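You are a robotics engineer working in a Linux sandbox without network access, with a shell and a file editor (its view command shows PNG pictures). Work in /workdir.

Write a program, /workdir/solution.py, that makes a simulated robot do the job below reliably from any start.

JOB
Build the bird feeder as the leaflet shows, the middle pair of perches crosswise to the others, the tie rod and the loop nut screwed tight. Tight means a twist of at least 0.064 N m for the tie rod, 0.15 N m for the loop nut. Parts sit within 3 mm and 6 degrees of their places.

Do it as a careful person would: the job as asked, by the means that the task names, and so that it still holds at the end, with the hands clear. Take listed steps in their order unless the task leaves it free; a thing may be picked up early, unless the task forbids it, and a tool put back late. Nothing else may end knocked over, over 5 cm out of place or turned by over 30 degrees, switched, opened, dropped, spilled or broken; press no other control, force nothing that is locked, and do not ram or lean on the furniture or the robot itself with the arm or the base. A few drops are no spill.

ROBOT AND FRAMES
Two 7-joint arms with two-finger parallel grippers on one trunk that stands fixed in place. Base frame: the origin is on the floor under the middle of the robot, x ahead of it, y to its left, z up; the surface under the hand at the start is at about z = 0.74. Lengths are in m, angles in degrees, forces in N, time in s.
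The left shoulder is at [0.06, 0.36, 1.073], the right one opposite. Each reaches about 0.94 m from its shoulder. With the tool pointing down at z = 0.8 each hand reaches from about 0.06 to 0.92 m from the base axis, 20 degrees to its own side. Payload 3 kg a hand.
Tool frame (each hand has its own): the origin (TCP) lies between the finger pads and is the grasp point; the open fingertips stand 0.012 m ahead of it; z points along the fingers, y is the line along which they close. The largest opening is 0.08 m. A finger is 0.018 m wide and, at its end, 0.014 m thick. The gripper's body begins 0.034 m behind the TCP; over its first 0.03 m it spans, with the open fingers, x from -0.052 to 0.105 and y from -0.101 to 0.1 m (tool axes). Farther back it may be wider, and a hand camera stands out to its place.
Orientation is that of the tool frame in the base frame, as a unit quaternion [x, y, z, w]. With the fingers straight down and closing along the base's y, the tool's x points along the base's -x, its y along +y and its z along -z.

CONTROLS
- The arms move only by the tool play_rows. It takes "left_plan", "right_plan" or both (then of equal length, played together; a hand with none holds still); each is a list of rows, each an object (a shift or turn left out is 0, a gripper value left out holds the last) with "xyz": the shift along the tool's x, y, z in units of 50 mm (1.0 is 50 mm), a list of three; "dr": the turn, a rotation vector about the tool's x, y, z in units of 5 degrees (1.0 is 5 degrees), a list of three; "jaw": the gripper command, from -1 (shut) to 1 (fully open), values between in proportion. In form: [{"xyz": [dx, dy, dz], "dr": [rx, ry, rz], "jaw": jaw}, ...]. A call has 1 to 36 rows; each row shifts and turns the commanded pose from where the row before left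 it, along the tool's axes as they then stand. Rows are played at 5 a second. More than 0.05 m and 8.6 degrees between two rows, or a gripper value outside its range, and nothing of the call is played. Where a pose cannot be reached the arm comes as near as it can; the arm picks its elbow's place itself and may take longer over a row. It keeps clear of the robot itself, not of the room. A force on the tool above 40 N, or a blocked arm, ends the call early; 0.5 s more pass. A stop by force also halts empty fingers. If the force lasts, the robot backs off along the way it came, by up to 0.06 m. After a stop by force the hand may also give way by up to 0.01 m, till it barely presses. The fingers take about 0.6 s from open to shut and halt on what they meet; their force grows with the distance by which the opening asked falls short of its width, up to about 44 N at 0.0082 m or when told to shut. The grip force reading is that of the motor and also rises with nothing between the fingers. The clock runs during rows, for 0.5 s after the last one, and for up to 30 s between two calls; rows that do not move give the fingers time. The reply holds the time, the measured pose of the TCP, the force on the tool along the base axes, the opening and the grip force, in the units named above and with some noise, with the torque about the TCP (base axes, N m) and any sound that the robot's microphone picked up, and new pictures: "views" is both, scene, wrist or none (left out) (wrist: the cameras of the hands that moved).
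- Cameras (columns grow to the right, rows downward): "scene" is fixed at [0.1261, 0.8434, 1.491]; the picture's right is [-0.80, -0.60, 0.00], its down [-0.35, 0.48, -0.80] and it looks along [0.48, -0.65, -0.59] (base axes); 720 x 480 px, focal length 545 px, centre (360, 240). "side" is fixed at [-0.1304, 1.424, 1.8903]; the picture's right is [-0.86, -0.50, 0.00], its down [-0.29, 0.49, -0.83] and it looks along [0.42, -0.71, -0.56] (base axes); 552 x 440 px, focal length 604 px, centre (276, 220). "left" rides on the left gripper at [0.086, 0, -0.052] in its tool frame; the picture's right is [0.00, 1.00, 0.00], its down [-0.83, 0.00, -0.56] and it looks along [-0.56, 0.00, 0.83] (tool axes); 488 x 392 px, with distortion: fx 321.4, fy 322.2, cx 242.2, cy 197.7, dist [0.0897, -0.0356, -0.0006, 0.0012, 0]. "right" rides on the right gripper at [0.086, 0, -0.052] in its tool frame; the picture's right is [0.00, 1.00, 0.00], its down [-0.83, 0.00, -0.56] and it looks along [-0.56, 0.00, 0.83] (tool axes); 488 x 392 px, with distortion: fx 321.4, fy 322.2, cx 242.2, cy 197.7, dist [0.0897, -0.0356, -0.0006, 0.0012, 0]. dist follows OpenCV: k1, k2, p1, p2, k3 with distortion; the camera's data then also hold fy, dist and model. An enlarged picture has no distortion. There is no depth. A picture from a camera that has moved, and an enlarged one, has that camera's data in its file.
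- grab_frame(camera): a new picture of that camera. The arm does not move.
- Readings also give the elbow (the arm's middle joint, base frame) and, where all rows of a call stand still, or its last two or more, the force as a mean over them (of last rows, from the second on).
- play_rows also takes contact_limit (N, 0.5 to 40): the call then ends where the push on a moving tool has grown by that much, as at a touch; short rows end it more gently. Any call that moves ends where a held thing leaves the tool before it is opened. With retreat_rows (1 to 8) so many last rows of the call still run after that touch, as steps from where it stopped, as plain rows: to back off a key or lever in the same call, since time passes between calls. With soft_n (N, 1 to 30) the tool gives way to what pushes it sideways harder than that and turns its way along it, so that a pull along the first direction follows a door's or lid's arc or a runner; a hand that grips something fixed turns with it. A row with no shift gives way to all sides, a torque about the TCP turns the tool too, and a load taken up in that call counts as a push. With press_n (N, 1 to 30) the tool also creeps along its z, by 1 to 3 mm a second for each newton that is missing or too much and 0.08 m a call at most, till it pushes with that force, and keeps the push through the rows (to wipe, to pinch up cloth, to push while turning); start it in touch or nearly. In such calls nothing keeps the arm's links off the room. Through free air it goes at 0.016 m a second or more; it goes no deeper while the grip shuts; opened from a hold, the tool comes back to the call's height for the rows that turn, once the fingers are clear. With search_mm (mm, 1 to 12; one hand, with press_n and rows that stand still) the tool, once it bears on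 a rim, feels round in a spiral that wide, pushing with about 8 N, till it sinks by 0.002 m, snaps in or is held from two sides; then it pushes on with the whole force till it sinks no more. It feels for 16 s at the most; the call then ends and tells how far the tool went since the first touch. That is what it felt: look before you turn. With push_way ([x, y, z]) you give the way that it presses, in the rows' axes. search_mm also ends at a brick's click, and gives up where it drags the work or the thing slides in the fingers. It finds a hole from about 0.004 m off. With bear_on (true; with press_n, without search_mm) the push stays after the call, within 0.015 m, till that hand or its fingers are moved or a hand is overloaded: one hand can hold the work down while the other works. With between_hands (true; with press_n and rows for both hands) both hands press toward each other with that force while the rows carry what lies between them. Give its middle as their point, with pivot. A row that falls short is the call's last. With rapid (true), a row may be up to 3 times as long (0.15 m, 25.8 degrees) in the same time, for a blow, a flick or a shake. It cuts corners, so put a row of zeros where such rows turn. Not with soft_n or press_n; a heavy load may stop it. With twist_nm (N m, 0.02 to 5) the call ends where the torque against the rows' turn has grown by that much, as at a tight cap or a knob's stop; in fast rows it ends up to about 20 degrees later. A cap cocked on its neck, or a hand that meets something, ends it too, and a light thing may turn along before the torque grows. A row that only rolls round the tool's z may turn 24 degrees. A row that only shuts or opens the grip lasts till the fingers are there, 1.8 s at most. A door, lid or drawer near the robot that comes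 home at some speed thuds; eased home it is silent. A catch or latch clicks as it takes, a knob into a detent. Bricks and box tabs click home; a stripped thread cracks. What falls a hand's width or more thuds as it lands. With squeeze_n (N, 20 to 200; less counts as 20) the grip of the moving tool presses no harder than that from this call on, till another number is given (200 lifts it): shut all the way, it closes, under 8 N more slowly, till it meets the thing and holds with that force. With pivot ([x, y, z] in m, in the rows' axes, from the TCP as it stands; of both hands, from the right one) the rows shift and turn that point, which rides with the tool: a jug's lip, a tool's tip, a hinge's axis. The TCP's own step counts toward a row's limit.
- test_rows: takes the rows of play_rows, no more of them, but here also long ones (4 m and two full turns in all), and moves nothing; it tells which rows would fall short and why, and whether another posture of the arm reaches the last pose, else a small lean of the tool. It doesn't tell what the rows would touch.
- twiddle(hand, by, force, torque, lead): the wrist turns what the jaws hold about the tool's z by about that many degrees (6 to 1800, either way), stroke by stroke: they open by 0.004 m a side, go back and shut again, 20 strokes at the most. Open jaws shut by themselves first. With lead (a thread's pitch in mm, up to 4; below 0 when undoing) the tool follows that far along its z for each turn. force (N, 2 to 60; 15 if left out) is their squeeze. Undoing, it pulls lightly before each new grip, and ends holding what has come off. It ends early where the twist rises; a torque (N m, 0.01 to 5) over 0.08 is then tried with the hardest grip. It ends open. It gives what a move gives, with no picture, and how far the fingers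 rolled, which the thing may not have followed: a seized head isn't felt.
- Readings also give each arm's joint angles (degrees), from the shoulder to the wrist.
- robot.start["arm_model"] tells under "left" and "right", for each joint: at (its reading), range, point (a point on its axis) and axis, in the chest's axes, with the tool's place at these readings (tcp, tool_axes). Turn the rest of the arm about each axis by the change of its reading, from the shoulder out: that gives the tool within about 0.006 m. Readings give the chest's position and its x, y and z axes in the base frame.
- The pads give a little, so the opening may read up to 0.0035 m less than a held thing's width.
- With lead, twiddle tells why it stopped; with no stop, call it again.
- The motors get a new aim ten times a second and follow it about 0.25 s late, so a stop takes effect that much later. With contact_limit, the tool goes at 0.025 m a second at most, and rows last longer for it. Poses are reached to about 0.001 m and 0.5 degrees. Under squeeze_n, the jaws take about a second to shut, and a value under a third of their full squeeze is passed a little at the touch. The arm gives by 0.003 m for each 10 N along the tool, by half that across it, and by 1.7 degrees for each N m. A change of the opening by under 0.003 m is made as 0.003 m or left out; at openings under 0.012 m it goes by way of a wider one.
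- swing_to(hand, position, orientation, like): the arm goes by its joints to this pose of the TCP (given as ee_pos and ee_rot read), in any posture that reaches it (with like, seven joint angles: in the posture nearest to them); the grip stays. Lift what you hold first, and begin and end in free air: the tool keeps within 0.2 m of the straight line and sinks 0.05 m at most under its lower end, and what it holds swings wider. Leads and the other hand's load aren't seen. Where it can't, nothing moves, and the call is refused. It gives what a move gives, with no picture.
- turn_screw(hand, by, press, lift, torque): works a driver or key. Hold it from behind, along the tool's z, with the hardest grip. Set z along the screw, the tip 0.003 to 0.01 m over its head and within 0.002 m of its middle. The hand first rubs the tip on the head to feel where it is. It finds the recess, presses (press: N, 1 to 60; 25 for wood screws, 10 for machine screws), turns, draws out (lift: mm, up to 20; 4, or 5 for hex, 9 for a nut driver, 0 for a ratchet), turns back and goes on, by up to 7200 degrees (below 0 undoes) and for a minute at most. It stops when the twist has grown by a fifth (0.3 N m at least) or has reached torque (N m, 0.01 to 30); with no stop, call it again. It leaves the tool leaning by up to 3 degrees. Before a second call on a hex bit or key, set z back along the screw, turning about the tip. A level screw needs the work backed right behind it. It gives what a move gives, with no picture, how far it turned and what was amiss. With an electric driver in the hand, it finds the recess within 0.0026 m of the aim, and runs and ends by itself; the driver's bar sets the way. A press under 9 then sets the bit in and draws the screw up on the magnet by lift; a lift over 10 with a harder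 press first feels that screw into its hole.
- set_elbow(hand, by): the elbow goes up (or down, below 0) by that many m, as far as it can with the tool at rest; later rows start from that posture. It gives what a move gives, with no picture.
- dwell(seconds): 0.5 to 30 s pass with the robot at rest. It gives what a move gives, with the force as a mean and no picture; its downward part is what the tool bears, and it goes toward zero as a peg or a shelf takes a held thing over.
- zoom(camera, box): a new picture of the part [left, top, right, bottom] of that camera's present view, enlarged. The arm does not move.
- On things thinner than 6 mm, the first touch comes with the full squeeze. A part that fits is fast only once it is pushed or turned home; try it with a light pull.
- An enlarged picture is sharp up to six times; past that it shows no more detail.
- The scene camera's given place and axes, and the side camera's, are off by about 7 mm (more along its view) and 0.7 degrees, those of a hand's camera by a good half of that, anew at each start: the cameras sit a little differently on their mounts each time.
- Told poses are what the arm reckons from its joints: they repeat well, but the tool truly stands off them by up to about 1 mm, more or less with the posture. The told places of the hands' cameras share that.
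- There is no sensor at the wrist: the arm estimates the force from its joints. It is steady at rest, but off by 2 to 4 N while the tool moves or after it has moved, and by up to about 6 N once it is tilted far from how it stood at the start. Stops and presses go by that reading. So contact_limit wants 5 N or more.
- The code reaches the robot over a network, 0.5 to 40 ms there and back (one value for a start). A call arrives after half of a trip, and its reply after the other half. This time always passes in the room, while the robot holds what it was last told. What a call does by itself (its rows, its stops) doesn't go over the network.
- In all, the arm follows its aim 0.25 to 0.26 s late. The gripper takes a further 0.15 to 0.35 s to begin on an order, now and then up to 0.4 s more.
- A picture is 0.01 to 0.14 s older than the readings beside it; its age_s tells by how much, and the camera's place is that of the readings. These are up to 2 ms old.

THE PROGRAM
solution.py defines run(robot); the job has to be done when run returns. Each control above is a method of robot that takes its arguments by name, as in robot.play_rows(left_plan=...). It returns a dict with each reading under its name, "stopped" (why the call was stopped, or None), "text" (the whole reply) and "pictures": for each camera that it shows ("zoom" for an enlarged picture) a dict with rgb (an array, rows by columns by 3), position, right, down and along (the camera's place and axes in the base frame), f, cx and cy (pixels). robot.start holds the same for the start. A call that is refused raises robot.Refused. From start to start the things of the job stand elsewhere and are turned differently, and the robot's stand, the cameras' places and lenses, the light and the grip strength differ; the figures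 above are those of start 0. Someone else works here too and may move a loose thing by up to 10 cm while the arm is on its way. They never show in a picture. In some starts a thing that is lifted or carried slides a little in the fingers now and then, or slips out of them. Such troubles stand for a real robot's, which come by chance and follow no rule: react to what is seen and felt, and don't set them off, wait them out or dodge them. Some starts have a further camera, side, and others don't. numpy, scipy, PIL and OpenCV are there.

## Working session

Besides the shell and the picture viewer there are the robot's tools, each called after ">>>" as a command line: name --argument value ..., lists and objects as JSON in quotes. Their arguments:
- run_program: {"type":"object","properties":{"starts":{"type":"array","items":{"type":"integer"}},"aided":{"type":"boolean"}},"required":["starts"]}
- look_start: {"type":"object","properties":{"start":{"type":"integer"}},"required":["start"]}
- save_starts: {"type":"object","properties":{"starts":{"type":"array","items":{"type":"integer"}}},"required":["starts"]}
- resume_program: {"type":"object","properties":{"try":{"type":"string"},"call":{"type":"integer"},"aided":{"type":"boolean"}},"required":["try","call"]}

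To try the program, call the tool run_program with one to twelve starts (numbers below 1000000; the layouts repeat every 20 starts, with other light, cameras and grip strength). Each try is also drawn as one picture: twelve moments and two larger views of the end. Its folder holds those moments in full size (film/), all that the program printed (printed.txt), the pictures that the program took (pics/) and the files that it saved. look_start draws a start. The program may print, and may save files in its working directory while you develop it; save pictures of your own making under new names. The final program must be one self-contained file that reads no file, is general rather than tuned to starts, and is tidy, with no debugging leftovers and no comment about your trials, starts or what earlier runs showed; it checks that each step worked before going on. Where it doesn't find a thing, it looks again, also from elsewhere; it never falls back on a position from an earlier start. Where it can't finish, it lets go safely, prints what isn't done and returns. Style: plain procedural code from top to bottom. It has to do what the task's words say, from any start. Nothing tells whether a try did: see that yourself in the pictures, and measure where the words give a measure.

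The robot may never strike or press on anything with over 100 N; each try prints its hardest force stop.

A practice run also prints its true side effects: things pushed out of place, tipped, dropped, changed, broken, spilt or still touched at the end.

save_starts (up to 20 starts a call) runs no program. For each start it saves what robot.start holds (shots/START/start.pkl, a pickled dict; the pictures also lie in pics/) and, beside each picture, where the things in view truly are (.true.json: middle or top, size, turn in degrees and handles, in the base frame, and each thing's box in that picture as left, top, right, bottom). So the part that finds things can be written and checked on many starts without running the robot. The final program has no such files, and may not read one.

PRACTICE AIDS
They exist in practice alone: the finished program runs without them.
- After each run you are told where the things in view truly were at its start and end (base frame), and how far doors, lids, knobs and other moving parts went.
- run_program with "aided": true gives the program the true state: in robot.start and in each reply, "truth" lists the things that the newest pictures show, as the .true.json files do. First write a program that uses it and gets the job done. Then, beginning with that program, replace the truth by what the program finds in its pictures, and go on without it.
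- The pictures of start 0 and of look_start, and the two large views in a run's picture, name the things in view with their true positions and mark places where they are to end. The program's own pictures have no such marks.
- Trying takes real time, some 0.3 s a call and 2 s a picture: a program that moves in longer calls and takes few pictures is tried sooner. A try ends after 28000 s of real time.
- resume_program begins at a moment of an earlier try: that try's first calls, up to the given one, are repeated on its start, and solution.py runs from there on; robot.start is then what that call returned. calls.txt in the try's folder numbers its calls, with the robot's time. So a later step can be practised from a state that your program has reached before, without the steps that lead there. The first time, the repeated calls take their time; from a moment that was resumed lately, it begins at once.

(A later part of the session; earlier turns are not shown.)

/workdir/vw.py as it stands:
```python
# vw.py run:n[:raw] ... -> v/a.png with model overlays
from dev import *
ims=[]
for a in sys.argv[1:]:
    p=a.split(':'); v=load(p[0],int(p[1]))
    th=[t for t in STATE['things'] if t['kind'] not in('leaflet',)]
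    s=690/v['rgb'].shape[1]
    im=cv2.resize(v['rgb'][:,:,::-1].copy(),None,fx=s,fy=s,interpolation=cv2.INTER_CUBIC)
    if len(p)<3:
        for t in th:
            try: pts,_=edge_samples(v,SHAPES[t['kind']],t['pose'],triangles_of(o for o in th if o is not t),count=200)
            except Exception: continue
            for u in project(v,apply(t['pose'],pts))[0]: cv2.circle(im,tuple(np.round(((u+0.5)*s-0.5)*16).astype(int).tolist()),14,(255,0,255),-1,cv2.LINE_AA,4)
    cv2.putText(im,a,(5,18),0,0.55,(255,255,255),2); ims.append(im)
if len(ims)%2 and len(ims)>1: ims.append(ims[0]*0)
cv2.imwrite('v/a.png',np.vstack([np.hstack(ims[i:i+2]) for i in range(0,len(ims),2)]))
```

```bash
cd /workdir; for r in 30 31 32 33 47 52 53; do echo "== $r"; grep -E "PRINT|made way|cut off \[\(|nudged|again|RESULT FAIL|handed" runs/033_start$r/log.txt | cut -c1-120 | uniq -c -f3 | sed 's/^ *//' | head -24; done; echo; grep -vE "   fit " runs/033_start55/log.txt | cut -c1-200 | head -70
```

```text
== 30
1 [292s c157 v32] PRINT get TEST DROP
2 [388s c220 v49]   handed over from right
== 31
2 [300s c160 v32] PRINT get TEST DROP
1 [510s c293 v63]   handed over from right
1 [569s c327 v69]   handed over from left
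== 32
2 [270s c140 v28] PRINT get TEST DROP
2 [574s c330 v73]   handed over from right
1 [716s c422 v90] PRINT get the fingers have missed the perch
1 [760s c450 v95]   handed over from right
== 33
2 [332s c177 v36] PRINT get TEST DROP
1 [497s c279 v63]   handed over from right
1 [537s c300 v67] PRINT get the hand can't get to the perch
1 [762s c424 v89]   handed over from right
== 47
2 [265s c135 v28] PRINT get TEST DROP
2 [524s c291 v67]   handed over from right
== 52
2 [269s c139 v28] PRINT get TEST DROP
1 [419s c235 v55]   handed over from right
1 [473s c269 v62]   made way False err [-0.   0.2 -1.1] lean 90.0/90 yaw 70.5/71.0
1 [492s c274 v62]   nudged True err [ 6.  16.9 -1.1] lean 90.0/90 yaw 70.5/76.0
1 [794s c459 v94]   handed over from right
8 [915s c544 v107] PRINT get no perch can be had in a grip that fits
1 [1997s c1301 v233] RESULT FAILED 5
== 53
2 [294s c156 v32] PRINT get TEST DROP
1 [515s c290 v68] PRINT get the perch isn't where it was seen
1 [589s c339 v79]   handed over from right

[71s c40 v18] checkpoint s0 cpu 37 real 171
[71s c40 v18] STEP 0 rod
[98s c44 v19]   sharpen right rod err [-2.8 -0.  -0.2] lean 0.5/0 yaw 52.9/-96.0
[104s c48 v19]   grasp right rod 0.012
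[106s c49 v19] PRINT Fitting the rod: the rod has slid in the fingers.
[106s c49 v19] checkpoint h1 cpu 43 real 207
[116s c54 v21]   located err [0.7 1.  0. ] lean 0.0/0 yaw -4.0/86.0
[116s c55 v22]   hold err [ 0.3  1.4 23.8] lean 0.8/0 yaw 0.2/-152.0
[126s c61 v24]   hold err [-1.2  3.6 21.3] lean 0.4/2 yaw -94.2/109.0
[126s c61 v24]   support err [-0.8  1.3 -0.4] lean 0.0/0 yaw -4.3/86.0
[126s c62 v24]   ! play_rows stopped in row 3 (right hand): the force on the tool changed by as much as was asked; the  
[128s c63 v24]   ! play_rows stopped in row 4 (right hand): the force on the tool changed by as much as was asked; the  
[129s c63 v24]   descend False [ 2.4 -0.3 29.7] [0.1, -0.6, -1.5]
[138s c66 v24]   stroke 290 271 [0.6081 0.0209 1.0428] [-0.1, -2.0, 0.2] 0.05
[141s c71 v25]   caught False
[150s c74 v26] PRINT Fitting the rod: the dish isn't where it was seen.
[150s c74 v26] checkpoint h2 cpu 46 real 256
[152s c76 v26]   ! swing_to stopped (right hand): the held thing left the tool; the commanded pose is now the measured 
[154s c77 v26] PRINT Fitting the rod: the rod has slipped out of the fingers.
[154s c77 v26] checkpoint h3 cpu 46 real 260
[166s c83 v28]   located err [0.4 1.5 0. ] lean 0.0/0 yaw -44.4/136.0
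[166s c83 v28]   at place None
[209s c105 v39]   looked rod [('rod', 0.52, 'err [-35.8   3.   -5.2] lean 90.6/94 yaw -4.5/83.0')]
[217s c108 v40]   sharpen right rod err [-32.5   1.6  -1.1] lean 87.4/94 yaw 175.5/83.0
[223s c112 v40]   grasp right rod 0.0114
[225s c114 v41]   hold err [-31.7   1.7   1.4] lean 87.6/94 yaw -172.8/82.0
[234s c120 v43]   hold err [-0.3 -1.  30.9] lean 0.8/179 yaw 135.2/-2.0
[241s c126 v43]   grasp left rod 0.0111
[247s c129 v43]   handed over from right
[247s c130 v44]   hold err [ 1.2 -0.8 34.4] lean 0.5/179 yaw -44.8/-2.0
[250s c131 v44] PRINT Fitting the rod: the rod has slid in the fingers.
[250s c131 v44] checkpoint h4 cpu 76 real 362
[261s c136 v46]   located err [-0.9 -0.3  0. ] lean 0.0/0 yaw -45.3/136.0
[261s c137 v47]   hold err [ 1.7 -0.3 34.7] lean 0.6/178 yaw -0.0/43.0
[269s c142 v49]   hold err [-0.5  0.2 31.5] lean 1.6/178 yaw 14.8/60.0
[269s c142 v49]   support err [-0.9  0.6 -0. ] lean 0.0/0 yaw -44.5/136.0
[269s c143 v49]   ! play_rows stopped in row 5 (left hand): the force on the tool passed its limit at 42 N (the readings stops so far: 1, the hardest at 42 N
[271s c144 v49]   ! play_rows stopped in row 4 (left hand): the force on the tool changed by as much as was asked; the c stops so far: 1, the hardest at 42 N
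[272s c144 v49]   descend False [-1.7 -1.4 39.7] [-2.2, -0.3, -0.3]
[281s c147 v49]   stroke 247 238 [0.6157 0.0229 1.0504] [0.2, 0.1, -0.4] -0.02
[284s c151 v50]   caught False
[292s c155 v52]   hold err [-1.8  0.2 31.6] lean 0.8/180 yaw 15.7/61.0
[292s c155 v52]   support err [-0.8  0.6  0.1] lean 0.0/0 yaw -44.3/136.0
[292s c156 v52]   ! play_rows stopped in row 4 (left hand): the force on the tool changed by as much as was asked; the c stops so far: 1, the hardest at 42 N
[293s c157 v52]   ! play_rows stopped in row 4 (left hand): the force on the tool changed by as much as was asked; the c stops so far: 1, the hardest at 42 N
[295s c157 v52]   descend False [ 6.4 -3.4 39.6] [-1.5, 0.2, 2.3]
[303s c160 v52]   stroke 250 241 [0.6133 0.0233 1.0516] [-2.1, 0.6, 3.3] 0.15
[306s c165 v53]   caught False
[315s c169 v55]   hold err [-2.2  0.1 31.6] lean 1.6/179 yaw 16.2/62.0
[315s c169 v55]   support err [-0.6  0.6 -0.1] lean 0.0/0 yaw -44.4/136.0
[315s c170 v55]   ! play_rows stopped in row 5 (left hand): the force on the tool changed by as much as was asked; the c stops so far: 1, the hardest at 42 N
[316s c171 v55]   ! play_rows stopped in row 4 (left hand): the force on the tool changed by as much as was asked; the c stops so far: 1, the hardest at 42 N
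[318s c171 v55]   descend False [ 8.7 -3.3 39.8] [-1.9, 0.2, -0.1]
[326s c174 v55]   stroke 250 242 [0.6133 0.0249 1.0517] [0.3, -1.1, 1.4] 0.18
[329s c179 v56]   caught False
[339s c183 v58]   hold err [-1.8  0.8 31.6] lean 2.1/178 yaw 15.3/61.0
[339s c183 v58]   support err [-1.   0.6 -0.2] lean 0.0/0 yaw -44.3/136.0
[339s c184 v58]   ! play_rows stopped in row 4 (left hand): the force on the tool passed its limit at 43 N (the readings stops so far: 2, the hardest at 43 N
[340s c185 v58]   ! play_rows stopped in row 4 (left hand): the force on the tool changed by as much as was asked; the c stops so far: 2, the hardest at 43 N
[342s c186 v58]   ! play_rows stopped in row 5 (left hand): the force on the tool changed by as much as was asked; the c stops so far: 2, the hardest at 43 N
[343s c186 v58]   descend False [11.8 -3.2 39.4] [-0.9, -0.5, 0.8]
[351s c189 v58]   stroke 249 241 [0.6119 0.0239 1.0511] [-0.6, -1.1, 2.9] 0.03
[355s c194 v59]   caught False
[362s c195 v59] PRINT Fitting the rod: the rod's thread doesn't catch.
[362s c195 v59] checkpoint h5 cpu 79 real 483
[373s c201 v61]   located err [-0.8 -0.3  0. ] lean 0.0/0 yaw -45.2/136.0
[373s c202 v62]   hold err [ 1.8 -0.6 32.3] lean 0.4/178 yaw 0.2/46.0
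[381s c207 v64]   hold err [ 4.2  3.8 31.7] lean 2.3/178 yaw 45.3/91.0
[381s c207 v64]   support err [-0.7  0.4  0.1] lean 0.0/0 yaw -44.4/136.0
[381s c208 v64]   ! play_rows stopped in row 4 (left hand): the force on the tool changed by as much as was asked; the c stops so far: 2, the hardest at 43 N
```

```bash
cd /workdir && grep -E "PRINT|looked|at place|caught True" runs/033_start55/log.txt | cut -c1-150 | uniq -c -f3 | tail -22; grep -B8 "looked rod" runs/033_start55/log.txt | head -12 | cut -c1-150; python3 vw.py 033_start55:22 033_start55:37 033_start55:38 033_start55:39; grep -B12 -m1 "passed its limit" runs/033_start32/log.txt | cut -c1-170
```

```text
      1 [106s c49 v19] PRINT Fitting the rod: the rod has slid in the fingers.
      1 [150s c74 v26] PRINT Fitting the rod: the dish isn't where it was seen.
      1 [154s c77 v26] PRINT Fitting the rod: the rod has slipped out of the fingers.
      1 [166s c83 v28]   at place None
      1 [209s c105 v39]   looked rod [('rod', 0.52, 'err [-35.8   3.   -5.2] lean 90.6/94 yaw -4.5/83.0')]
      1 [250s c131 v44] PRINT Fitting the rod: the rod has slid in the fingers.
      8 [362s c195 v59] PRINT Fitting the rod: the rod's thread doesn't catch.
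      1 [1131s c690 v164] PRINT Traceback (most recent call last):
[166s c83 v28]   located err [0.4 1.5 0. ] lean 0.0/0 yaw -44.4/136.0
[166s c83 v28]     fit rod [27, 28] 0.13 [-1.   0.   1.7] [-0.6 -0.4  0.4]
[166s c83 v28]     fit rod [27, 28] 0.11 [-1.6  0.6 -2.8] [-0.4 -0.3  0.5]
[166s c83 v28]     fit rod [27, 28] 0.10 [ 0.2  1.5 -1.2] [-0.5  0.  -0.4]
[166s c83 v28]   at place None
[188s c101 v36]     fit rod [29, 30, 31, 32, 33, 34, 35, 36] 0.14 [0.6 0.5 0.1] [ 2.2 -1.1  0. ]
[209s c105 v39]     fit rod [38, 39] 0.56 [-3.1  1.6 -0.1] [0.4 0.5 0. ]
[209s c105 v39]     fit rod [38, 39] 0.52 [-2.7 -1.5 -2. ] [ 0.3 -0.2 -0. ]
[209s c105 v39]   looked rod [('rod', 0.52, 'err [-35.8   3.   -5.2] lean 90.6/94 yaw -4.5/83.0')]
[574s c331 v74]     fit perch [74] 0.94 [-1.6  0.1  0.6] [-0.2 -0.4  0.3]
[574s c331 v74]   hold err [-0.4  0.2 -0.2] lean 22.2/23 yaw -89.4/-89.0
[584s c337 v74]   put down left
[591s c341 v75]   looked perch [('perch', 0.69, 'err [-0.6 -1.3 -4.3] lean 13.0/180 yaw -71.4/-71.0')]
[596s c344 v76]     fit perch [75, 76] 0.63 [ 0.8 -1.4 -5.2] [-1.6 -0.5  0.7]
[596s c344 v76]     fit perch [75, 76] 0.69 [ 0.2  0.6 -9. ] [-4.2 -1.   0.6]
[596s c344 v76]     fit perch [75, 76] 0.86 [ 0.3  0.3 -0.3] [0.1 0.1 1.2]
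[596s c344 v76]     fit perch [76] 0.91 [-0. -0. -0.] [ 0.  0. -0.]
[596s c344 v76]   sharpen right perch err [-0.4 -0.6  0.1] lean 179.9/180 yaw -70.8/-71.0
[601s c347 v77]     fit perch [75, 76, 77] 0.71 [-0.   0.5 -0.5] [ 0.4 -0.2 -0.1]
[601s c347 v77]     fit perch [77] 0.66 [-0. -0. -0.] [ 0. -0. -0.]
[601s c347 v77]   sharpen right perch err [-0.4 -0.1 -0.4] lean 179.5/180 yaw -71.0/-71.0
[603s c349 v77]   ! play_rows stopped in row 10 (right hand): the force on the tool passed its limit at 40 N (the readin stops so far: 1, the hardest at 40 N
```

View /workdir/v/a.png

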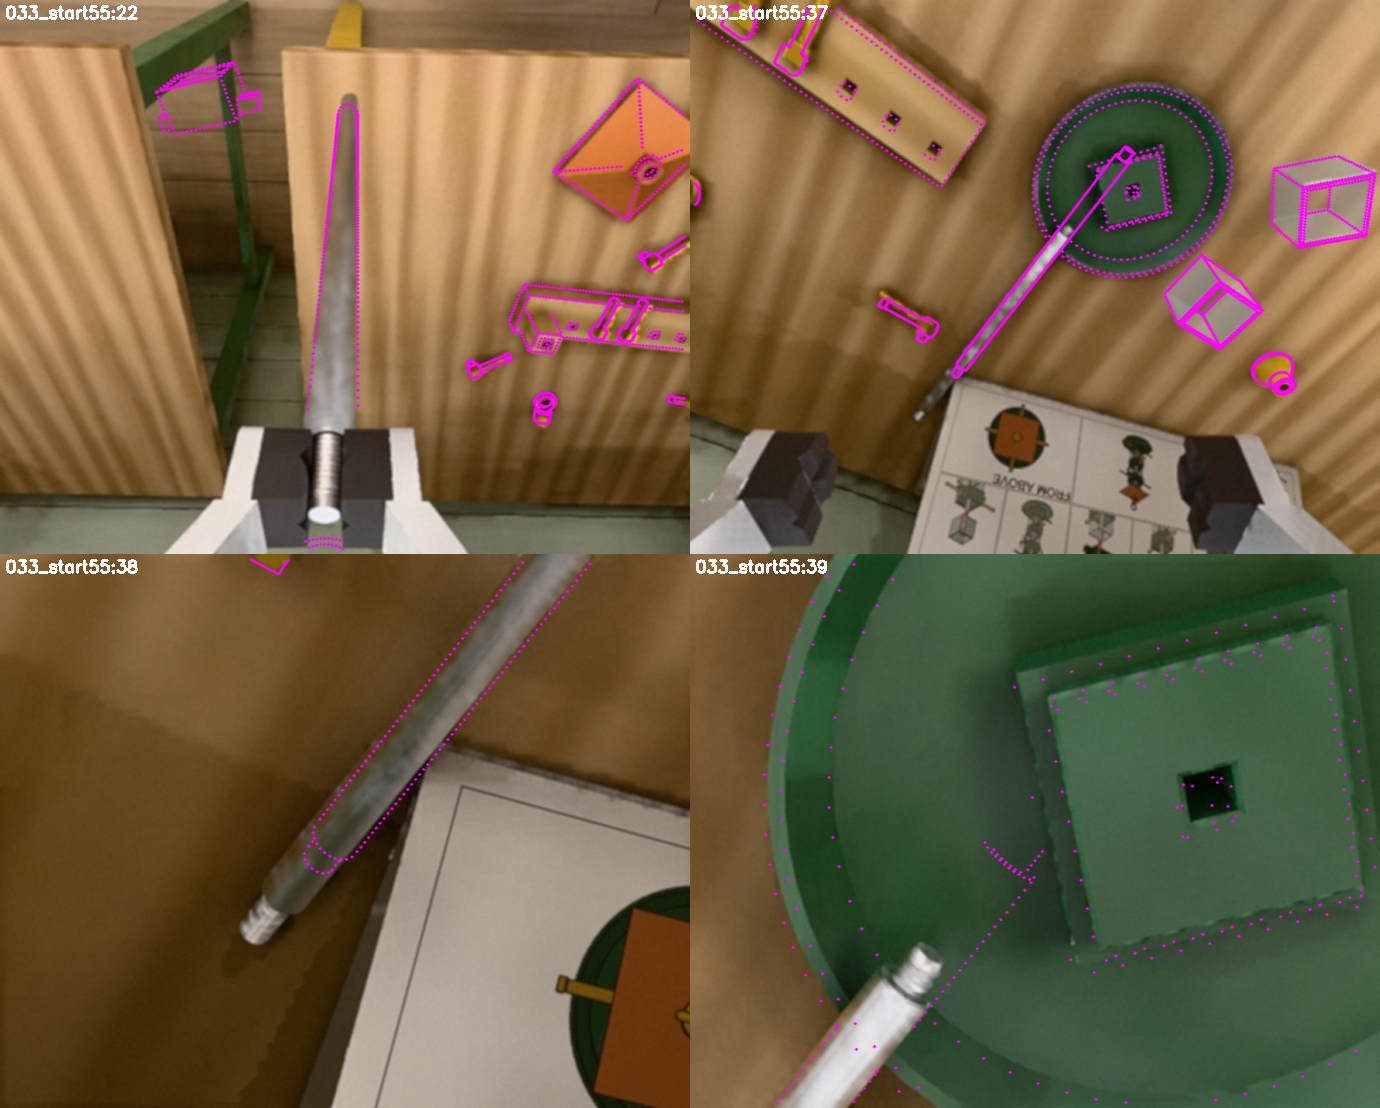

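```bash
cd /workdir && wc -l src/*.py && cat src/80_build.py
```

```text
    76 src/10_geometry.py
    52 src/20_shapes.py
   121 src/30_parts.py
    45 src/40_hand.py
   234 src/42_arms.py
   173 src/45_moves.py
   162 src/50_edges.py
   315 src/55_find.py
   323 src/60_look.py
   362 src/70_handle.py
   672 src/80_build.py
  2535 total
# ---------------------------------------------------------------- building the feeder

def step(kind, support, *places):
    """A step of the leaflet: a part, the kind of part that it goes on, and its possible places on that."""
    return {"kind": kind, "support": support, "places": places}


PERCH = step("perch", "block", *(half @ shift(38 * MM, 0, 12 * MM) for half in quarters(2)))
TIER = [PERCH, PERCH, step("tube", "block", shift(z=33 * MM))]
CROSSWISE = step("block", "tube", shift(z=45 * MM) @ turn("z", 90))
LEAFLET = [step("rod", "dish", shift(z=ROD_FOOT)), step("cone", "dish", shift(z=20 * MM)),
           step("block", "dish", *(shift(z=15 * MM) @ quarter for quarter in quarters(4)[:2])), *TIER,
           CROSSWISE, *TIER, CROSSWISE, *TIER,
           step("roof", "tube", shift(z=45 * MM)), step("nut", "roof", shift(z=40 * MM))]
# How far over its seat a part first meets what it goes on.
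ENTRIES = {"cone": 0.0, "block": 5 * MM, "perch": 11 * MM, "tube": 5 * MM, "roof": 5 * MM, **THREADS}
ATTEMPTS = 12
DROOP = 4           # degrees by which a perch hangs in its loose socket
ROLL = 300          # degrees of the wrist's range that a stroke takes
LEAN = 3 * MM       # how far the hand is sent past a part that it leans on; the arm's give makes 10 N of that


def last_built(kind):
    return max((thing for thing in built_things() if thing["kind"] == kind), key=lambda thing: thing["pose"][2, 3])


def open_places(step):
    """The step's places, on its support, that no part has taken yet."""
    taken = [thing["pose"][:3, 3] for thing in built_things() if thing["kind"] == step["kind"]]
    support = last_built(step["support"])["pose"]
    return [place for place in step["places"]
            if all(np.linalg.norm((support @ place)[:3, 3] - point) > 0.02 for point in taken)]


def upright(place):
    return shift(*place[:3, 3]) @ turn("z", heading(place))


def seat_of(step, place):
    return upright(last_built(step["support"])["pose"]) @ place


def rise_for(kind, place):
    """How far over its seat a part is brought first: clear of its socket, or of the tie rod's top."""
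    return 0.05 if kind in ("rod", "perch") else TABLE + ROD_TOP + 0.025 - place[2, 3]


def ways_to_fit(step, hand, grips, margin=0.002):
    def path_to(place, grip):
        path = approach(place, grip)
        return [shift(z=share * rise_for(step["kind"], place)) @ path[-1] for share in (1, 0.6)] + path

    seats = [seat_of(step, place) for place in open_places(step)]
    ways = find_ways(hand, step["kind"], seats, grips, surroundings(), path_to, margin)
    return [{**way, "seat": inverse(seat_of(step, np.eye(4))) @ way["place"]} for way in ways]


def spin(degrees):
    """A clockwise turn about the feeder's axis."""
    middle = last_built("dish")["pose"][:3, 3]
    return shift(*middle) @ turn("z", -degrees) @ shift(*-middle)


def fitting_options(step, hand):
    """For each grip the easiest way to fit a part, and the angle that the feeder has to be turned by first."""
    ways, grips = [], FITTING[step["kind"]]
    for angle in {"rod": (0,), "perch": range(0, 181, 30)}.get(step["kind"], (0, 45)):
        move_things(built_things(), spin(angle))
        ways += [{**way, "angle": angle, "cost": way["cost"] + 1.2 * (angle > 0)}
                 for way in ways_to_fit(step, hand, grips)]
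        move_things(built_things(), spin(-angle))
        grips = [grip for grip in grips if not any(way["grip"] is grip and way["cost"] < 1.8 for way in ways)]
    return best_of_each_grip(sorted(ways, key=cost_of))


def fit_feeder(view, guess, low, high):
    """The dish's pose near a guess, turned by low to high degrees, in which a view shows the feeder, and the share."""
    feeder, dish, fits = built_things(), last_built("dish")["pose"], []
    telltales = [thing for thing in feeder if thing["kind"] in ("block", "perch")] or feeder
    for yaw in range(-(-low // 8) * 8, high + 1, 8):
        start = guess @ turn("z", yaw)
        move_things(feeder, start @ inverse(dish))
        motion, share = measure([view], feeder, start, (5, 5, 0.5, 0.1, 0.1, 3), 10)
        move_things(feeder, motion)
        fits.append((level(motion @ start), (share + share_shown([view], telltales)) / 2 - 0.0003 * abs(yaw)))
        move_things(feeder, dish @ inverse(motion @ start))
    return max(fits, key=lambda fit: fit[1])


def move_feeder(place, share):
    if share < SEEN:
        raise Hitch("the feeder isn't where it was seen")
    move_things(built_things(), place @ inverse(last_built("dish")["pose"]))


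def sight_feeder(robot, hand, low=0, high=0):
    view = photograph(robot, hand, corners_of(built_things()))
    move_feeder(*fit_feeder(view, last_built("dish")["pose"], low, high))


def locate_feeder(robot):
    """Finds where the feeder stands, in case it was moved; gives two views of it."""
    views = []
    top = corners_of([thing for thing in built_things() if thing["kind"] != "rod"])[:, 2].max()
    for degrees in (96, 0):
        dish = last_built("dish")["pose"]
        point = np.append(dish[:2, 3], top - 0.02)
        hand = look_at(robot, free_hands(point), point, (0.3, 0.38), (0, 15), away_from=views)
        view = photograph(robot, hand)
        fits = [fit_feeder(view, dish, -degrees, degrees)]
        if fits[0][1] < 0.55:
            unknown = covered(view, [thing for thing in loose_things() if COLOURS[thing["kind"]] != "green"])
            reach = int(0.13 * view["f"] / project(view, point)[1])
            fits.append(fit_feeder(view, match_outline(view, "dish", dish, unknown, reach)[1], -96, 96))
        move_feeder(*max(fits, key=lambda fit: fit[1]))
        views.append(view)
    return views


def rolling(degrees, pace=24, axis=UP):
    """Rows that turn the tool about its z, or another axis, by pace degrees each; above 0 is the way that tightens."""
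    count = int(abs(degrees) / pace) + 1
    return [{"dr": (axis * degrees / count / 5).tolist()}] * count


def advancing(distance):
    return [{"xyz": [0, 0, float(distance) / 0.05]}]


def room_to_roll(hand, joints=None):
    """How many degrees the wrist can still turn the way that tightens."""
    joints = posture(hand) if joints is None else joints
    tools, axes, _ = chain(hand, joints[None])
    low, high = STATE["arm", hand]["limits"][6]
    return np.degrees(high - joints[6] if axes[0, 6] @ tools[0, :3, 2] > 0 else joints[6] - low)


def with_most_roll(ways):
    """Of the easy ways, the one that leaves the wrist most room to turn."""
    return min(ways, key=lambda way: 0.3 * way["cost"] - room_to_roll(way["hand"], way["posture"]) / 100)


def in_dish():
    """The loose things that have fallen into the dish."""
    return [thing for thing in loose_things() if difference(thing["pose"], last_built("dish")["pose"])[0] < 0.075]


def turn_feeder(robot, degrees, offset=(0.0, 0.0)):
    """Turns the feeder by its tie rod, the way that tightens the rod, and shifts it, with its weight off the table."""
    rod, grip = last_built("rod"), FITTING["rod"][0]
    ways = [way for hand in free_hands(rod["pose"][:3, 3]) for way in ways_to_take(rod, hand, [grip])]
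    hand = travel_to_first(robot, sorted(ways, key=cost_of))["hand"]
    set_opening(robot, hand, grip["opening"])
    play(robot, hand, rolling(min(0, room_to_roll(hand) - degrees - 10)))
    sight_feeder(robot, hand)
    path = approach(shift(*rod["pose"][:3, 3]) @ turn("z", heading(tool_pose(hand)) - heading(grip["pose"])), grip)
    STATE["way out", hand] = [path[1], path[0]]
    if not (glide(robot, hand, path[1], 0.012) and feel_to(robot, hand, path[-1])):
        raise Hitch("the hand can't get to the tie rod")
    settle(robot, hand, path[-1], 0.0004)
    shut(robot, hand, 200)
    play(robot, hand, advancing(-LEAN) + rolling(degrees, 10) + advancing(LEAN))
    if any(offset):
        start = tool_pose(hand)
        for stop in (shift(z=3 * LEAN), shift(*offset, 3 * LEAN), shift(*offset)):
            glide(robot, hand, stop @ start, 0.003)
    set_opening(robot, hand, grip["opening"])
    move_things(built_things() + in_dish(), shift(*offset) @ spin(degrees))
    STATE["way out", hand] = [shift(z=0.075) @ tool_pose(hand)]
    way_out(robot, hand)
    sight_feeder(robot, hand, -8, degrees)


def make_way(robot, thing):
    """Turns or shifts the feeder so that a hand gets at a part in it, by it or behind it; tells if it could."""
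    moved, middle = built_things() + in_dish(), last_built("dish")["pose"][:3, 3]
    kinds, tree = {part["kind"] for part in built_things()}, surroundings(*moved)
    offsets = [way[:3, 0] * size for size in (0.04, 0.08, 0.12, 0.16) for way in quarters(8)]
    offsets = [offset[:2] for offset in offsets if STATE["area"].find_simplex((middle + offset)[:2]) >= 0
               and tree.query(np.linspace(middle + offset / 4, middle + offset))[0].min() > 0.09]
    motions = [(degrees, (0.0, 0.0)) for degrees in (45, 90, 135, 180)] + [(0, offset) for offset in offsets]
    if "rod" in kinds and "roof" not in kinds and np.linalg.norm(thing["pose"][:3, 3] - middle) < 0.3:
        for degrees, offset in motions:
            motion = shift(*offset) @ spin(degrees)
            move_things(moved, motion)
            ways = ways_to_move(thing)
            move_things(moved, inverse(motion))
            if ways:
                turn_feeder(robot, degrees, offset)
                thing["views"] = []
                return True
    return False


def cut_off_parts():
    """The loose parts that a hand can get at now, but none could once the feeder stands."""
    things = STATE["things"]
    STATE["things"] = [thing for thing in things if thing["kind"] != "rod"] + site()
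    parts = [thing for thing in loose_things() if thing["kind"] in FITTING and not ways_to_move(thing)]
    STATE["things"] = things
    return [thing for thing in parts if ways_to_move(thing)]


def clear_site(robot):
    """Lays the parts that the feeder would cut off where the hands can get at them; gives up after a few tries."""
    while STATE["clearings"] < 6 and (parts := cut_off_parts()):
        STATE["clearings"] += 1
        thing = max(parts, key=lambda part: bool(part.get("views")))
        if not thing.get("views"):
            look_closely(robot, thing)
        elif plan := plan_relay(thing, ways_to_move(thing), dict.fromkeys(HANDS, FITTING[thing["kind"]])):
            if take(robot, thing, plan[0]):
                put_down(robot, thing["hand"], plan[1])
        else:
            break


def fetch(robot, step):
    """Gets a part for a step into a hand that can fit it; gives that hand."""
    kind, fits = step["kind"], None
    if kind == "rod":
        clear_site(robot)
    for _ in range(12):
        fits = fits or {hand: fitting_options(step, hand) for hand in HANDS}
        fitters = {hand: [way["grip"] for way in ways] for hand, ways in fits.items() if ways}
        if not fitters:
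            STATE["troubles"] = []
            raise Hitch(f"no hand reaches the place of the {kind}")
        things, plans = find(robot, kind), []
        fallen = [thing for thing in in_dish() if thing["kind"] == kind and thing["score"] > 0.4]
        things = [thing for thing in things if thing.get("misplaced")] or fallen or things
        for thing in things:
            doubt = 0 if thing.get("views") else 1.5 - thing["score"]
            plans += [(way["cost"] + fit["cost"] + doubt, thing, way, fit) for hand in fitters for fit in fits[hand]
                      for way in ways_to_take(thing, hand, [fit["grip"]])[:1]]
        _, thing, way, fit = min(plans, key=lambda plan: plan[0], default=(0, None, None, None))
        thing = thing or max(things, key=lambda thing: bool(thing.get("views")) + thing["score"])
        if not any(map(thing.get, ("views", "standing", "misplaced"))):
            look_closely(robot, thing)
        elif way and fit["angle"]:
            turn_feeder(robot, fit["angle"])
            fits = None
        elif way:
            take(robot, thing, way)
        elif takes := ways_to_move(thing):
            rearrange(robot, thing, takes, fitters)
        elif len(thing.get("views", [])) == 1:
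            look_again(robot, thing)
        elif STATE["troubles"] or make_way(robot, thing) or nudge(robot, thing):
            STATE["troubles"], fits = [], None
        else:
            thing["score"], thing["views"] = 0.0, []
            raise Hitch(f"no hand can get at the {kind}")
        if thing.get("hand"):
            return thing["hand"]
    raise Hitch(f"no {kind} can be had in a grip that fits")


def line_up(robot, thing, place, height, pace=0.008):
    """Brings a held part over a place."""
    glide(robot, thing["hand"], shift(z=height) @ place @ inverse(thing["hold"]), pace)


def descend(robot, thing, place, heights):
    """Lowers a held part through some heights (mm) over a place, steering its foot; tells if it met nothing."""
    hand = thing["hand"]
    for height in heights:
        error = place[:3, 3] + height * MM * UP - thing["pose"][:3, 3]
        if not feel_to(robot, hand, shift(*error) @ tool_pose(hand), 0.002, 8.0):
            return False
    return True


def sight_rod_top(robot, thing):
    """Looks past the held part at the tie rod's top, and gives the place of that."""
    hand, rod = thing["hand"], last_built("rod")
    corners = corners_of([rod])
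    top, choices = corners[corners[:, 2] > TABLE + ROD_TOP - 0.02], []
    for offset in [(0, 0, 0)] + [way[:3, 0] * size for way in quarters(8) for size in (0.02, 0.035, 0.05, 0.065, 0.08)]:
        view = view_from(hand, shift(*offset) @ tool_pose(hand))
        screens = np.concatenate([view["screens"], triangles_of([thing]) + offset])
        if inside(view, project(view, top)[0], 15).all() and not hidden(view, top, screens).any():
            slant = np.linalg.norm(unit(top.mean(0) - view["pose"][:3, 3])[:2])
            choices.append((np.linalg.norm(offset) + 0.2 * slant * (thing["kind"] not in ("block", "tube")), offset))
    _, offset = min(choices, key=lambda choice: choice[0], default=(0, (0, 0, 0)))
    glide(robot, hand, shift(*offset) @ tool_pose(hand), 0.012)
    view = photograph(robot, hand, np.concatenate([top, corners_of([thing])]))
    measure_hold([view], thing)
    tip = shift(*apply(rod["pose"], (0, 0, ROD_TOP - ROD_FOOT)))
    motion, share = measure([photograph(robot, hand, top)], [rod], tip, (3, 3, 0.4, 0.3, 0.3, 0.01), 8)
    if share < SEEN:
        raise Hitch("the tie rod isn't where it was seen")
    return (motion @ tip)[:3, 3]


def sight_seat(robot, thing, step, seat, watcher=None):
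    """Measures a held part and what it is to go on in the same pictures; gives the part's place."""
    support = last_built(step["support"])
< truncated lines 312-350 >

def set_down(robot, thing, step, way, watcher):
    """Lines a held part up with what it goes on, lowers it into its seat and lets go."""
    hand, kind = thing["hand"], thing["kind"]
    place, entry = seat_of(step, way["seat"]), ENTRIES[kind] / MM
    hover = place @ shift(5 * MM * (kind == "perch"))
    check_way_down(thing, place)
    if not feel_to(robot, hand, shift(z=(entry + 14) * MM) @ hover @ inverse(thing["hold"]), 0.01, 12.0):
        raise Hitch(f"the {kind} has met something on its way down")
    for _ in range(3 * (kind not in ("cone", "roof"))):
        place = sight_seat(robot, thing, step, way["seat"], watcher)
        distance, angle = difference(shift(z=(entry + 12) * MM) @ place, thing["pose"])
        check_way_down(thing, place)
        line_up(robot, thing, place, (entry + 11) * MM)
        if distance < 0.003 and angle < 2:
            break
    descend(robot, thing, place, (entry + 8, entry + 5, entry + 2.5, entry + 0.5, max(entry - 3, 1), 0))
    if thing["pose"][2, 3] - place[2, 3] > 0.003:
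        raise Hitch(f"the {kind} doesn't go into its seat")
    release(robot, hand)
    STATE["astray"] = True
    STATE["way out", hand] = approach(tool_pose(hand), {"pose": np.eye(4)})[1::-1]
    way_out(robot, hand)


def misfit(thing, place):
    """How far a part is from a place, and by what angle, whichever way round it is."""
    distance, angle = min((difference(thing["pose"], place @ way) for way in SYMMETRIES[thing["kind"]]),
                          key=lambda error: error[0] + error[1] * MM)
    return distance, lean_of(thing["pose"]) if thing["kind"] in ("rod", "cone", "nut") else angle


def is_seated(views, thing, step):
    """Measures a part at its place, and what it stands on; tells whether it sits as it should."""
    kind, support = thing["kind"], last_built(step["support"])
    motion, share = measure(views, [support], support["pose"], (1, 1, 1, 2, 2, 1), 4)
    if share > 0.45 and difference(motion @ support["pose"], support["pose"])[1] > 3.5:
        return False
    seat = min((seat_of(step, label) for label in open_places(step)), key=lambda place: sum(misfit(thing, place)))
    seat = seat @ turn("y", DROOP * (kind == "perch"))
    if kind == "nut":
        seat = seat @ turn("z", heading(thing["pose"]) - heading(seat))
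    fits = []
    for guess, doubt in ((seat, 0.0), (thing["pose"], 0.03)):
        thing["pose"] = guess
        motion, share = measure(views, [thing], guess, (1, 1, 2, 2, 2, 0.01 if kind in ("rod", "cone") else 2), 6)
        fits.append((share - doubt, motion @ guess))
    share, thing["pose"] = max(fits, key=lambda fit: fit[0])
    distance, angle = misfit(thing, seat)
    return share > SEEN and distance < 0.0025 and angle < 4


def check_seat(robot, thing, step, hands):
    """Looks whether a part sits right, from where some hands are and, if it doesn't seem so, from other sides too."""
    support, views = last_built(step["support"]), []
    for count in range(3):
        if count or not hands:
            point = middle_of(thing["kind"], thing["pose"])
            sides = (135, 165, 195, 225, 255, 105) if thing["kind"] == "perch" else range(0, 360, 30)
            hands = [look_at(robot, free_hands(point), point, (0.22, 0.3), (0, 15, 30),
                             np.add(sides, heading(thing["pose"])), views)]
        views += [view_on(robot, hand, support, corners_of([thing, support])) for hand in hands]
        if is_seated(views, thing, step):
            return True
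    thing["views"] = views
    return False


def stroke(robot, hand, degrees, pace, lean=LEAN, axis=UP, **options):
    """Turns a gripped part the way that tightens, leaning on it; gives the degrees that it has turned by."""
    room = room_to_roll(hand)
    play(robot, hand, advancing(lean + PITCH * degrees / 360))
    if not play(robot, hand, rolling(degrees, pace, axis), **options)["stopped"]:
        play(robot, hand, advancing(-lean))
    check_grip(robot, hand)
    return room - room_to_roll(hand)


def regrasp(robot, hand, thing, seat, degrees):
    """Centres the open fingers on a part that stands in its thread over a seat, rolls them back and grips it."""
    grip, height = thing["grip"], max(thing["to turn"], 0) / 360 * PITCH
    centred = shift(*seat + height * UP) @ turn("z", heading(tool_pose(hand)) - heading(grip["pose"])) @ grip["pose"]
    settle(robot, hand, centred, 0.0008)
    if degrees > 0:
        play(robot, hand, rolling(-degrees))
    grasp(robot, hand, thing, grip)


def turns_along(robot, hand, lean):
    """Gives a gripped part a short pull; tells whether its twist has turned the whole feeder on the table."""
    sight_feeder(robot, hand, -96, 88)
    before = last_built("dish")["pose"]
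    stroke(robot, hand, 24, 3, lean)
    sight_feeder(robot, hand, -24, 0)
    return difference(before, last_built("dish")["pose"])[1] > 6


def has_caught(robot, thing, step):
    """Lifts a part a little, and sees whether what it is screwed to comes along."""
    hand, support = thing["hand"], last_built(step["support"])
    low, lifts = tool_pose(hand)[2, 3], 0
    while tool_pose(hand)[2, 3] - low < 0.005 and lifts < 7:
        play(robot, hand, advancing(-0.003))
        lifts += 1
    view = photograph(robot, hand, corners_of([support]))
    play(robot, hand, advancing(0.003) * lifts)
    motion, share = measure([view], [support], support["pose"], (3, 3, 6, 1.5, 1.5, 5), 10)
    return share < SEEN or (motion @ support["pose"])[2, 3] - support["pose"][2, 3] > 0.0028


def start_thread(robot, thing, step, way):
    """Sets a held part on the mouth of its thread, gives it its first turn and lets go."""
    hand, kind = thing["hand"], thing["kind"]
    place, entry = seat_of(step, way["seat"]), THREADS[kind] / MM
    for _ in range(4):
        if kind == "nut":
            place[:2, 3] = thread_on(robot, thing, place)[:2, 3]
        else:
            line_up(robot, thing, place, (entry + 12) * MM)
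            place = sight_seat(robot, thing, step, way["seat"])
        descend(robot, thing, place, entry + np.array([9, 6, 4, 2, 0.5, -1.5, -3.5, -5.5, -7.5, -10]))
        degrees, axis = min(room_to_roll(hand) - 5, 290), -thing["hold"][:3, 2]
        pivot = (thing["hold"] @ thing["grip"]["pose"])[:3, 3].tolist()
        thing["to turn"] = THREADS[kind] / PITCH * 360 - degrees
        stroke(robot, hand, degrees, 8.3, axis=axis, pivot=pivot)
        if has_caught(robot, thing, step):
            release(robot, hand)
            STATE["way out", hand] = [shift(z=0.075) @ tool_pose(hand)]
            return
        play(robot, hand, rolling(-degrees, 8.3, axis) + advancing(-0.015), pivot=pivot)
        del thing["to turn"]
    raise Hitch(f"the {kind}'s thread doesn't catch")


def screw_rod(robot, hand, rod, seat):
    """Runs the tie rod down in long strokes, and tightens it; tells whether it is tight."""
    while rod["to turn"] > 1.5 * ROLL:
        regrasp(robot, hand, rod, seat, ROLL + 5 - room_to_roll(hand))
        rod["to turn"] -= stroke(robot, hand, ROLL, 20)
        release(robot, hand)
    note(robot.twiddle(hand=hand, by=rod["to turn"] + 400, force=15, torque=0.1, lead=PITCH / MM))
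    rod["to turn"] = 0
    regrasp(robot, hand, rod, seat, 60 - room_to_roll(hand))
    stroke(robot, hand, 18, 3, twist_nm=0.18)
    tight = turns_along(robot, hand, 0.0)
    release(robot, hand)
    return tight


def screw_nut(robot, hand, nut, seat):
    """Runs the loop nut down in half turns, and tightens it; tells whether it is tight."""
    tight = False
    while not tight and nut["to turn"] > -900:
        regrasp(robot, hand, nut, seat, 180 * (room_to_roll(hand) < 135))
        tight = nut["to turn"] < 540 and turns_along(robot, hand, 1.5 * LEAN)
        if not tight:
            degrees = min(room_to_roll(hand) - 5, 200)
            nut["to turn"] -= stroke(robot, hand, degrees, 12, 1.5 * LEAN, twist_nm=0.28) + 20
        release(robot, hand)
    nut["to turn"] = 0
    return tight


def bring(robot, step):
    """Fetches a step's part, unless a hand has it, and brings it over its place; gives the part and its way."""
    kind = step["kind"]
    for hand in filter(held_by, HANDS):
        if held_by(hand)["kind"] != kind:
            put_down(robot, hand)
    hand = next(filter(held_by, HANDS), None) or fetch(robot, step)
    thing = held_by(hand)
    ways = ways_to_fit(step, hand, [present_grip(thing)], 0.0005) if look_at_hold(robot, thing) else []
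    if not ways:
        put_down(robot, hand)
        raise Hitch(f"the {kind} can't be fitted as it was held")
    way = with_most_roll(ways) if kind in THREADS else ways[0]
    STATE["troubles"].append((hand, way["place"] @ way["grip"]["pose"]))
    travel(robot, hand, way["posture"])
    STATE["way out", hand] = [tool_pose(hand)]
    return thing, way


def screw_part(robot, step):
    """Starts a step's part in its thread, unless it stands there already, and screws it tight."""
    kind = step["kind"]
    thing = next((thing for thing in things_of(kind) if "to turn" in thing), None)
    if thing:
        ways = [way for hand in HANDS for way in ways_to_take(thing, hand, FITTING[kind])]
        if not ways or not reach_for(robot, thing, way := with_most_roll(ways)):
            raise Hitch(f"no hand gets at the {kind} to tighten it")
        thing["grip"] = way["grip"]
    else:
        thing, way = bring(robot, step)
        start_thread(robot, thing, step, way)
    foot = np.append((thing["pose"] @ thing["grip"]["pose"])[:2, 3], seat_of(step, step["places"][0])[2, 3])
    tight = (screw_rod if kind == "rod" else screw_nut)(robot, way["hand"], thing, foot)
    way_out(robot, way["hand"])
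    if not tight:
        raise Hitch(f"the {kind} doesn't get tight")
    seat = seat_of(step, step["places"][0])
    thing["pose"] = shift(*seat[:3, 3]) @ turn("z", heading(thing["pose"]))
    if not check_seat(robot, thing, step, [way["hand"]]):
        raise Hitch(f"the {kind} doesn't sit right")
    return thing


def set_part(robot, step):
    """Sets a step's part in its seat."""
    thing, way = bring(robot, step)
    watcher = None
    if step["kind"] == "perch":
        watcher = post_watcher(robot, thing, way["place"])
    else:
        thread_on(robot, thing, way["place"])
    set_down(robot, thing, step, way, watcher)
    if not check_seat(robot, thing, step, [hand for hand in HANDS if hand in (way["hand"], watcher)]):
        forget(thing)
        raise Hitch(f"the {step['kind']} doesn't sit right")
    return thing


# ---------------------------------------------------------------- putting things right after a hitch

def back_out(robot, hand):
    """Takes a hand out from among the things; a part that stands in its thread is left there."""
    if "to turn" in (held_by(hand) or ()):
        release(robot, hand)
        STATE["way out", hand] = [shift(z=0.075) @ tool_pose(hand)]
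    way_out(robot, hand)


def part_at_place(views, step):
    """The part that some views show in or near one of a step's open places, if they show one."""
    kind, best = step["kind"], {"score": 0.5}
    span = {"block": 180, "tube": 90, "roof": 90, "nut": 180}.get(kind, 1)
    for label in open_places(step)[:2 if kind == "perch" else 1]:
        for yaw in range(0, span, 15):
            for height in {0.0, ENTRIES[kind] / 2, ENTRIES[kind]}:
                thing = {"kind": kind, "pose": seat_of(step, label) @ shift(z=height) @ turn("z", yaw)}
                spread = (1, 1, 2, 0.5, 0.5, 5) if kind in THREADS else (4, 4, 2, 5, 5, 6)
                motion, share = measure(views, [thing], thing["pose"], spread, 10)
                if share - height > best["score"]:
                    best = {"kind": kind, "pose": motion @ thing["pose"], "score": share - height, "views": views}
    return best if "pose" in best else None


def recover(robot, step):
    """Backs the hands out and looks at everything anew; gives the step's part if that turns out to be in place."""
    kind = step["kind"]
    for hand in HANDS:
        back_out(robot, hand)
    for thing in STATE["things"]:
        thing["views"] = []
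    for thing in things_of(kind):
        if not thing.get("hand") and ("to turn" in thing or thing.get("standing") or thing.get("misplaced")):
            forget(thing)
            STATE["astray"] = True
    if not STATE["astray"]:
        locate_feeder(robot)
        return None
    if not things_of("rod"):
        expect_rod_in_stand()
    STATE["shunned"] = [{"kind": kind, "pose": seat_of(step, place)} for place in open_places(step)]
    views = locate_feeder(robot)
    thing = part_at_place(views, step)
    STATE["shunned"] = []
    if thing is None:
        for view in views:
            update_things(view)
        search(robot)
    elif kind in THREADS:
        left = thing["pose"][2, 3] - seat_of(step, step["places"][0])[2, 3]
        STATE["things"].append({**thing, "to turn": max(left / PITCH * 360, 0), "standing": True})
    else:
        STATE["things"].append(thing)
        if check_seat(robot, thing, step, []):
            return thing
        thing.update({"misplaced": True, "on rod": kind != "perch"})
    STATE["astray"] = False
    return None


def count_as_built(thing):
    """Notes a part as built in; once all of its kind are, what else was taken for one is dropped."""
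    kind = thing["kind"]
    STATE["things"].append({"kind": kind, "pose": upright(thing["pose"]), "built": True})
    complete = sum(part["kind"] == kind for part in built_things()) == NUMBERS[kind]
    for part in things_of(kind):
        if part is thing or complete and not part.get("built"):
            forget(part)
    STATE["astray"] = False


def carry_out(robot, step):
    """Does a step of the leaflet, trying again after each hitch."""
    STATE["troubles"] = []
    for thing in STATE["things"]:
        thing["views"] = []
    for attempt in range(ATTEMPTS):
        try:
            thing = recover(robot, step) if attempt else None
            thing = thing or (screw_part if step["kind"] in THREADS else set_part)(robot, step)
        except (Hitch, robot.Refused, ValueError, IndexError) as hitch:
            print(f"Fitting the {step['kind']}: {hitch}.")
        else:
            count_as_built(thing)
            return
    raise Hitch(f"the {step['kind']} can't be fitted")


def let_go(robot):
    """Leaves the hands empty and clear."""
    for hand in HANDS:
        try:
            back_out(robot, hand)
            if held_by(hand):
                put_down(robot, hand)
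            park(robot, hand)
        except Hitch as hitch:
            print(f"The {hand} hand stays where it is: {hitch}.")


def run(robot):
    begin(robot)
    steps = list(LEAFLET)
    try:
        survey(robot)
        while steps:
            carry_out(robot, steps[0])
            steps.pop(0)
        print("The feeder is built.")
    except Hitch as hitch:
        print(f"Stopped, as {hitch}. Not fitted: {', '.join(step['kind'] for step in steps)}.")
    let_go(robot)
```

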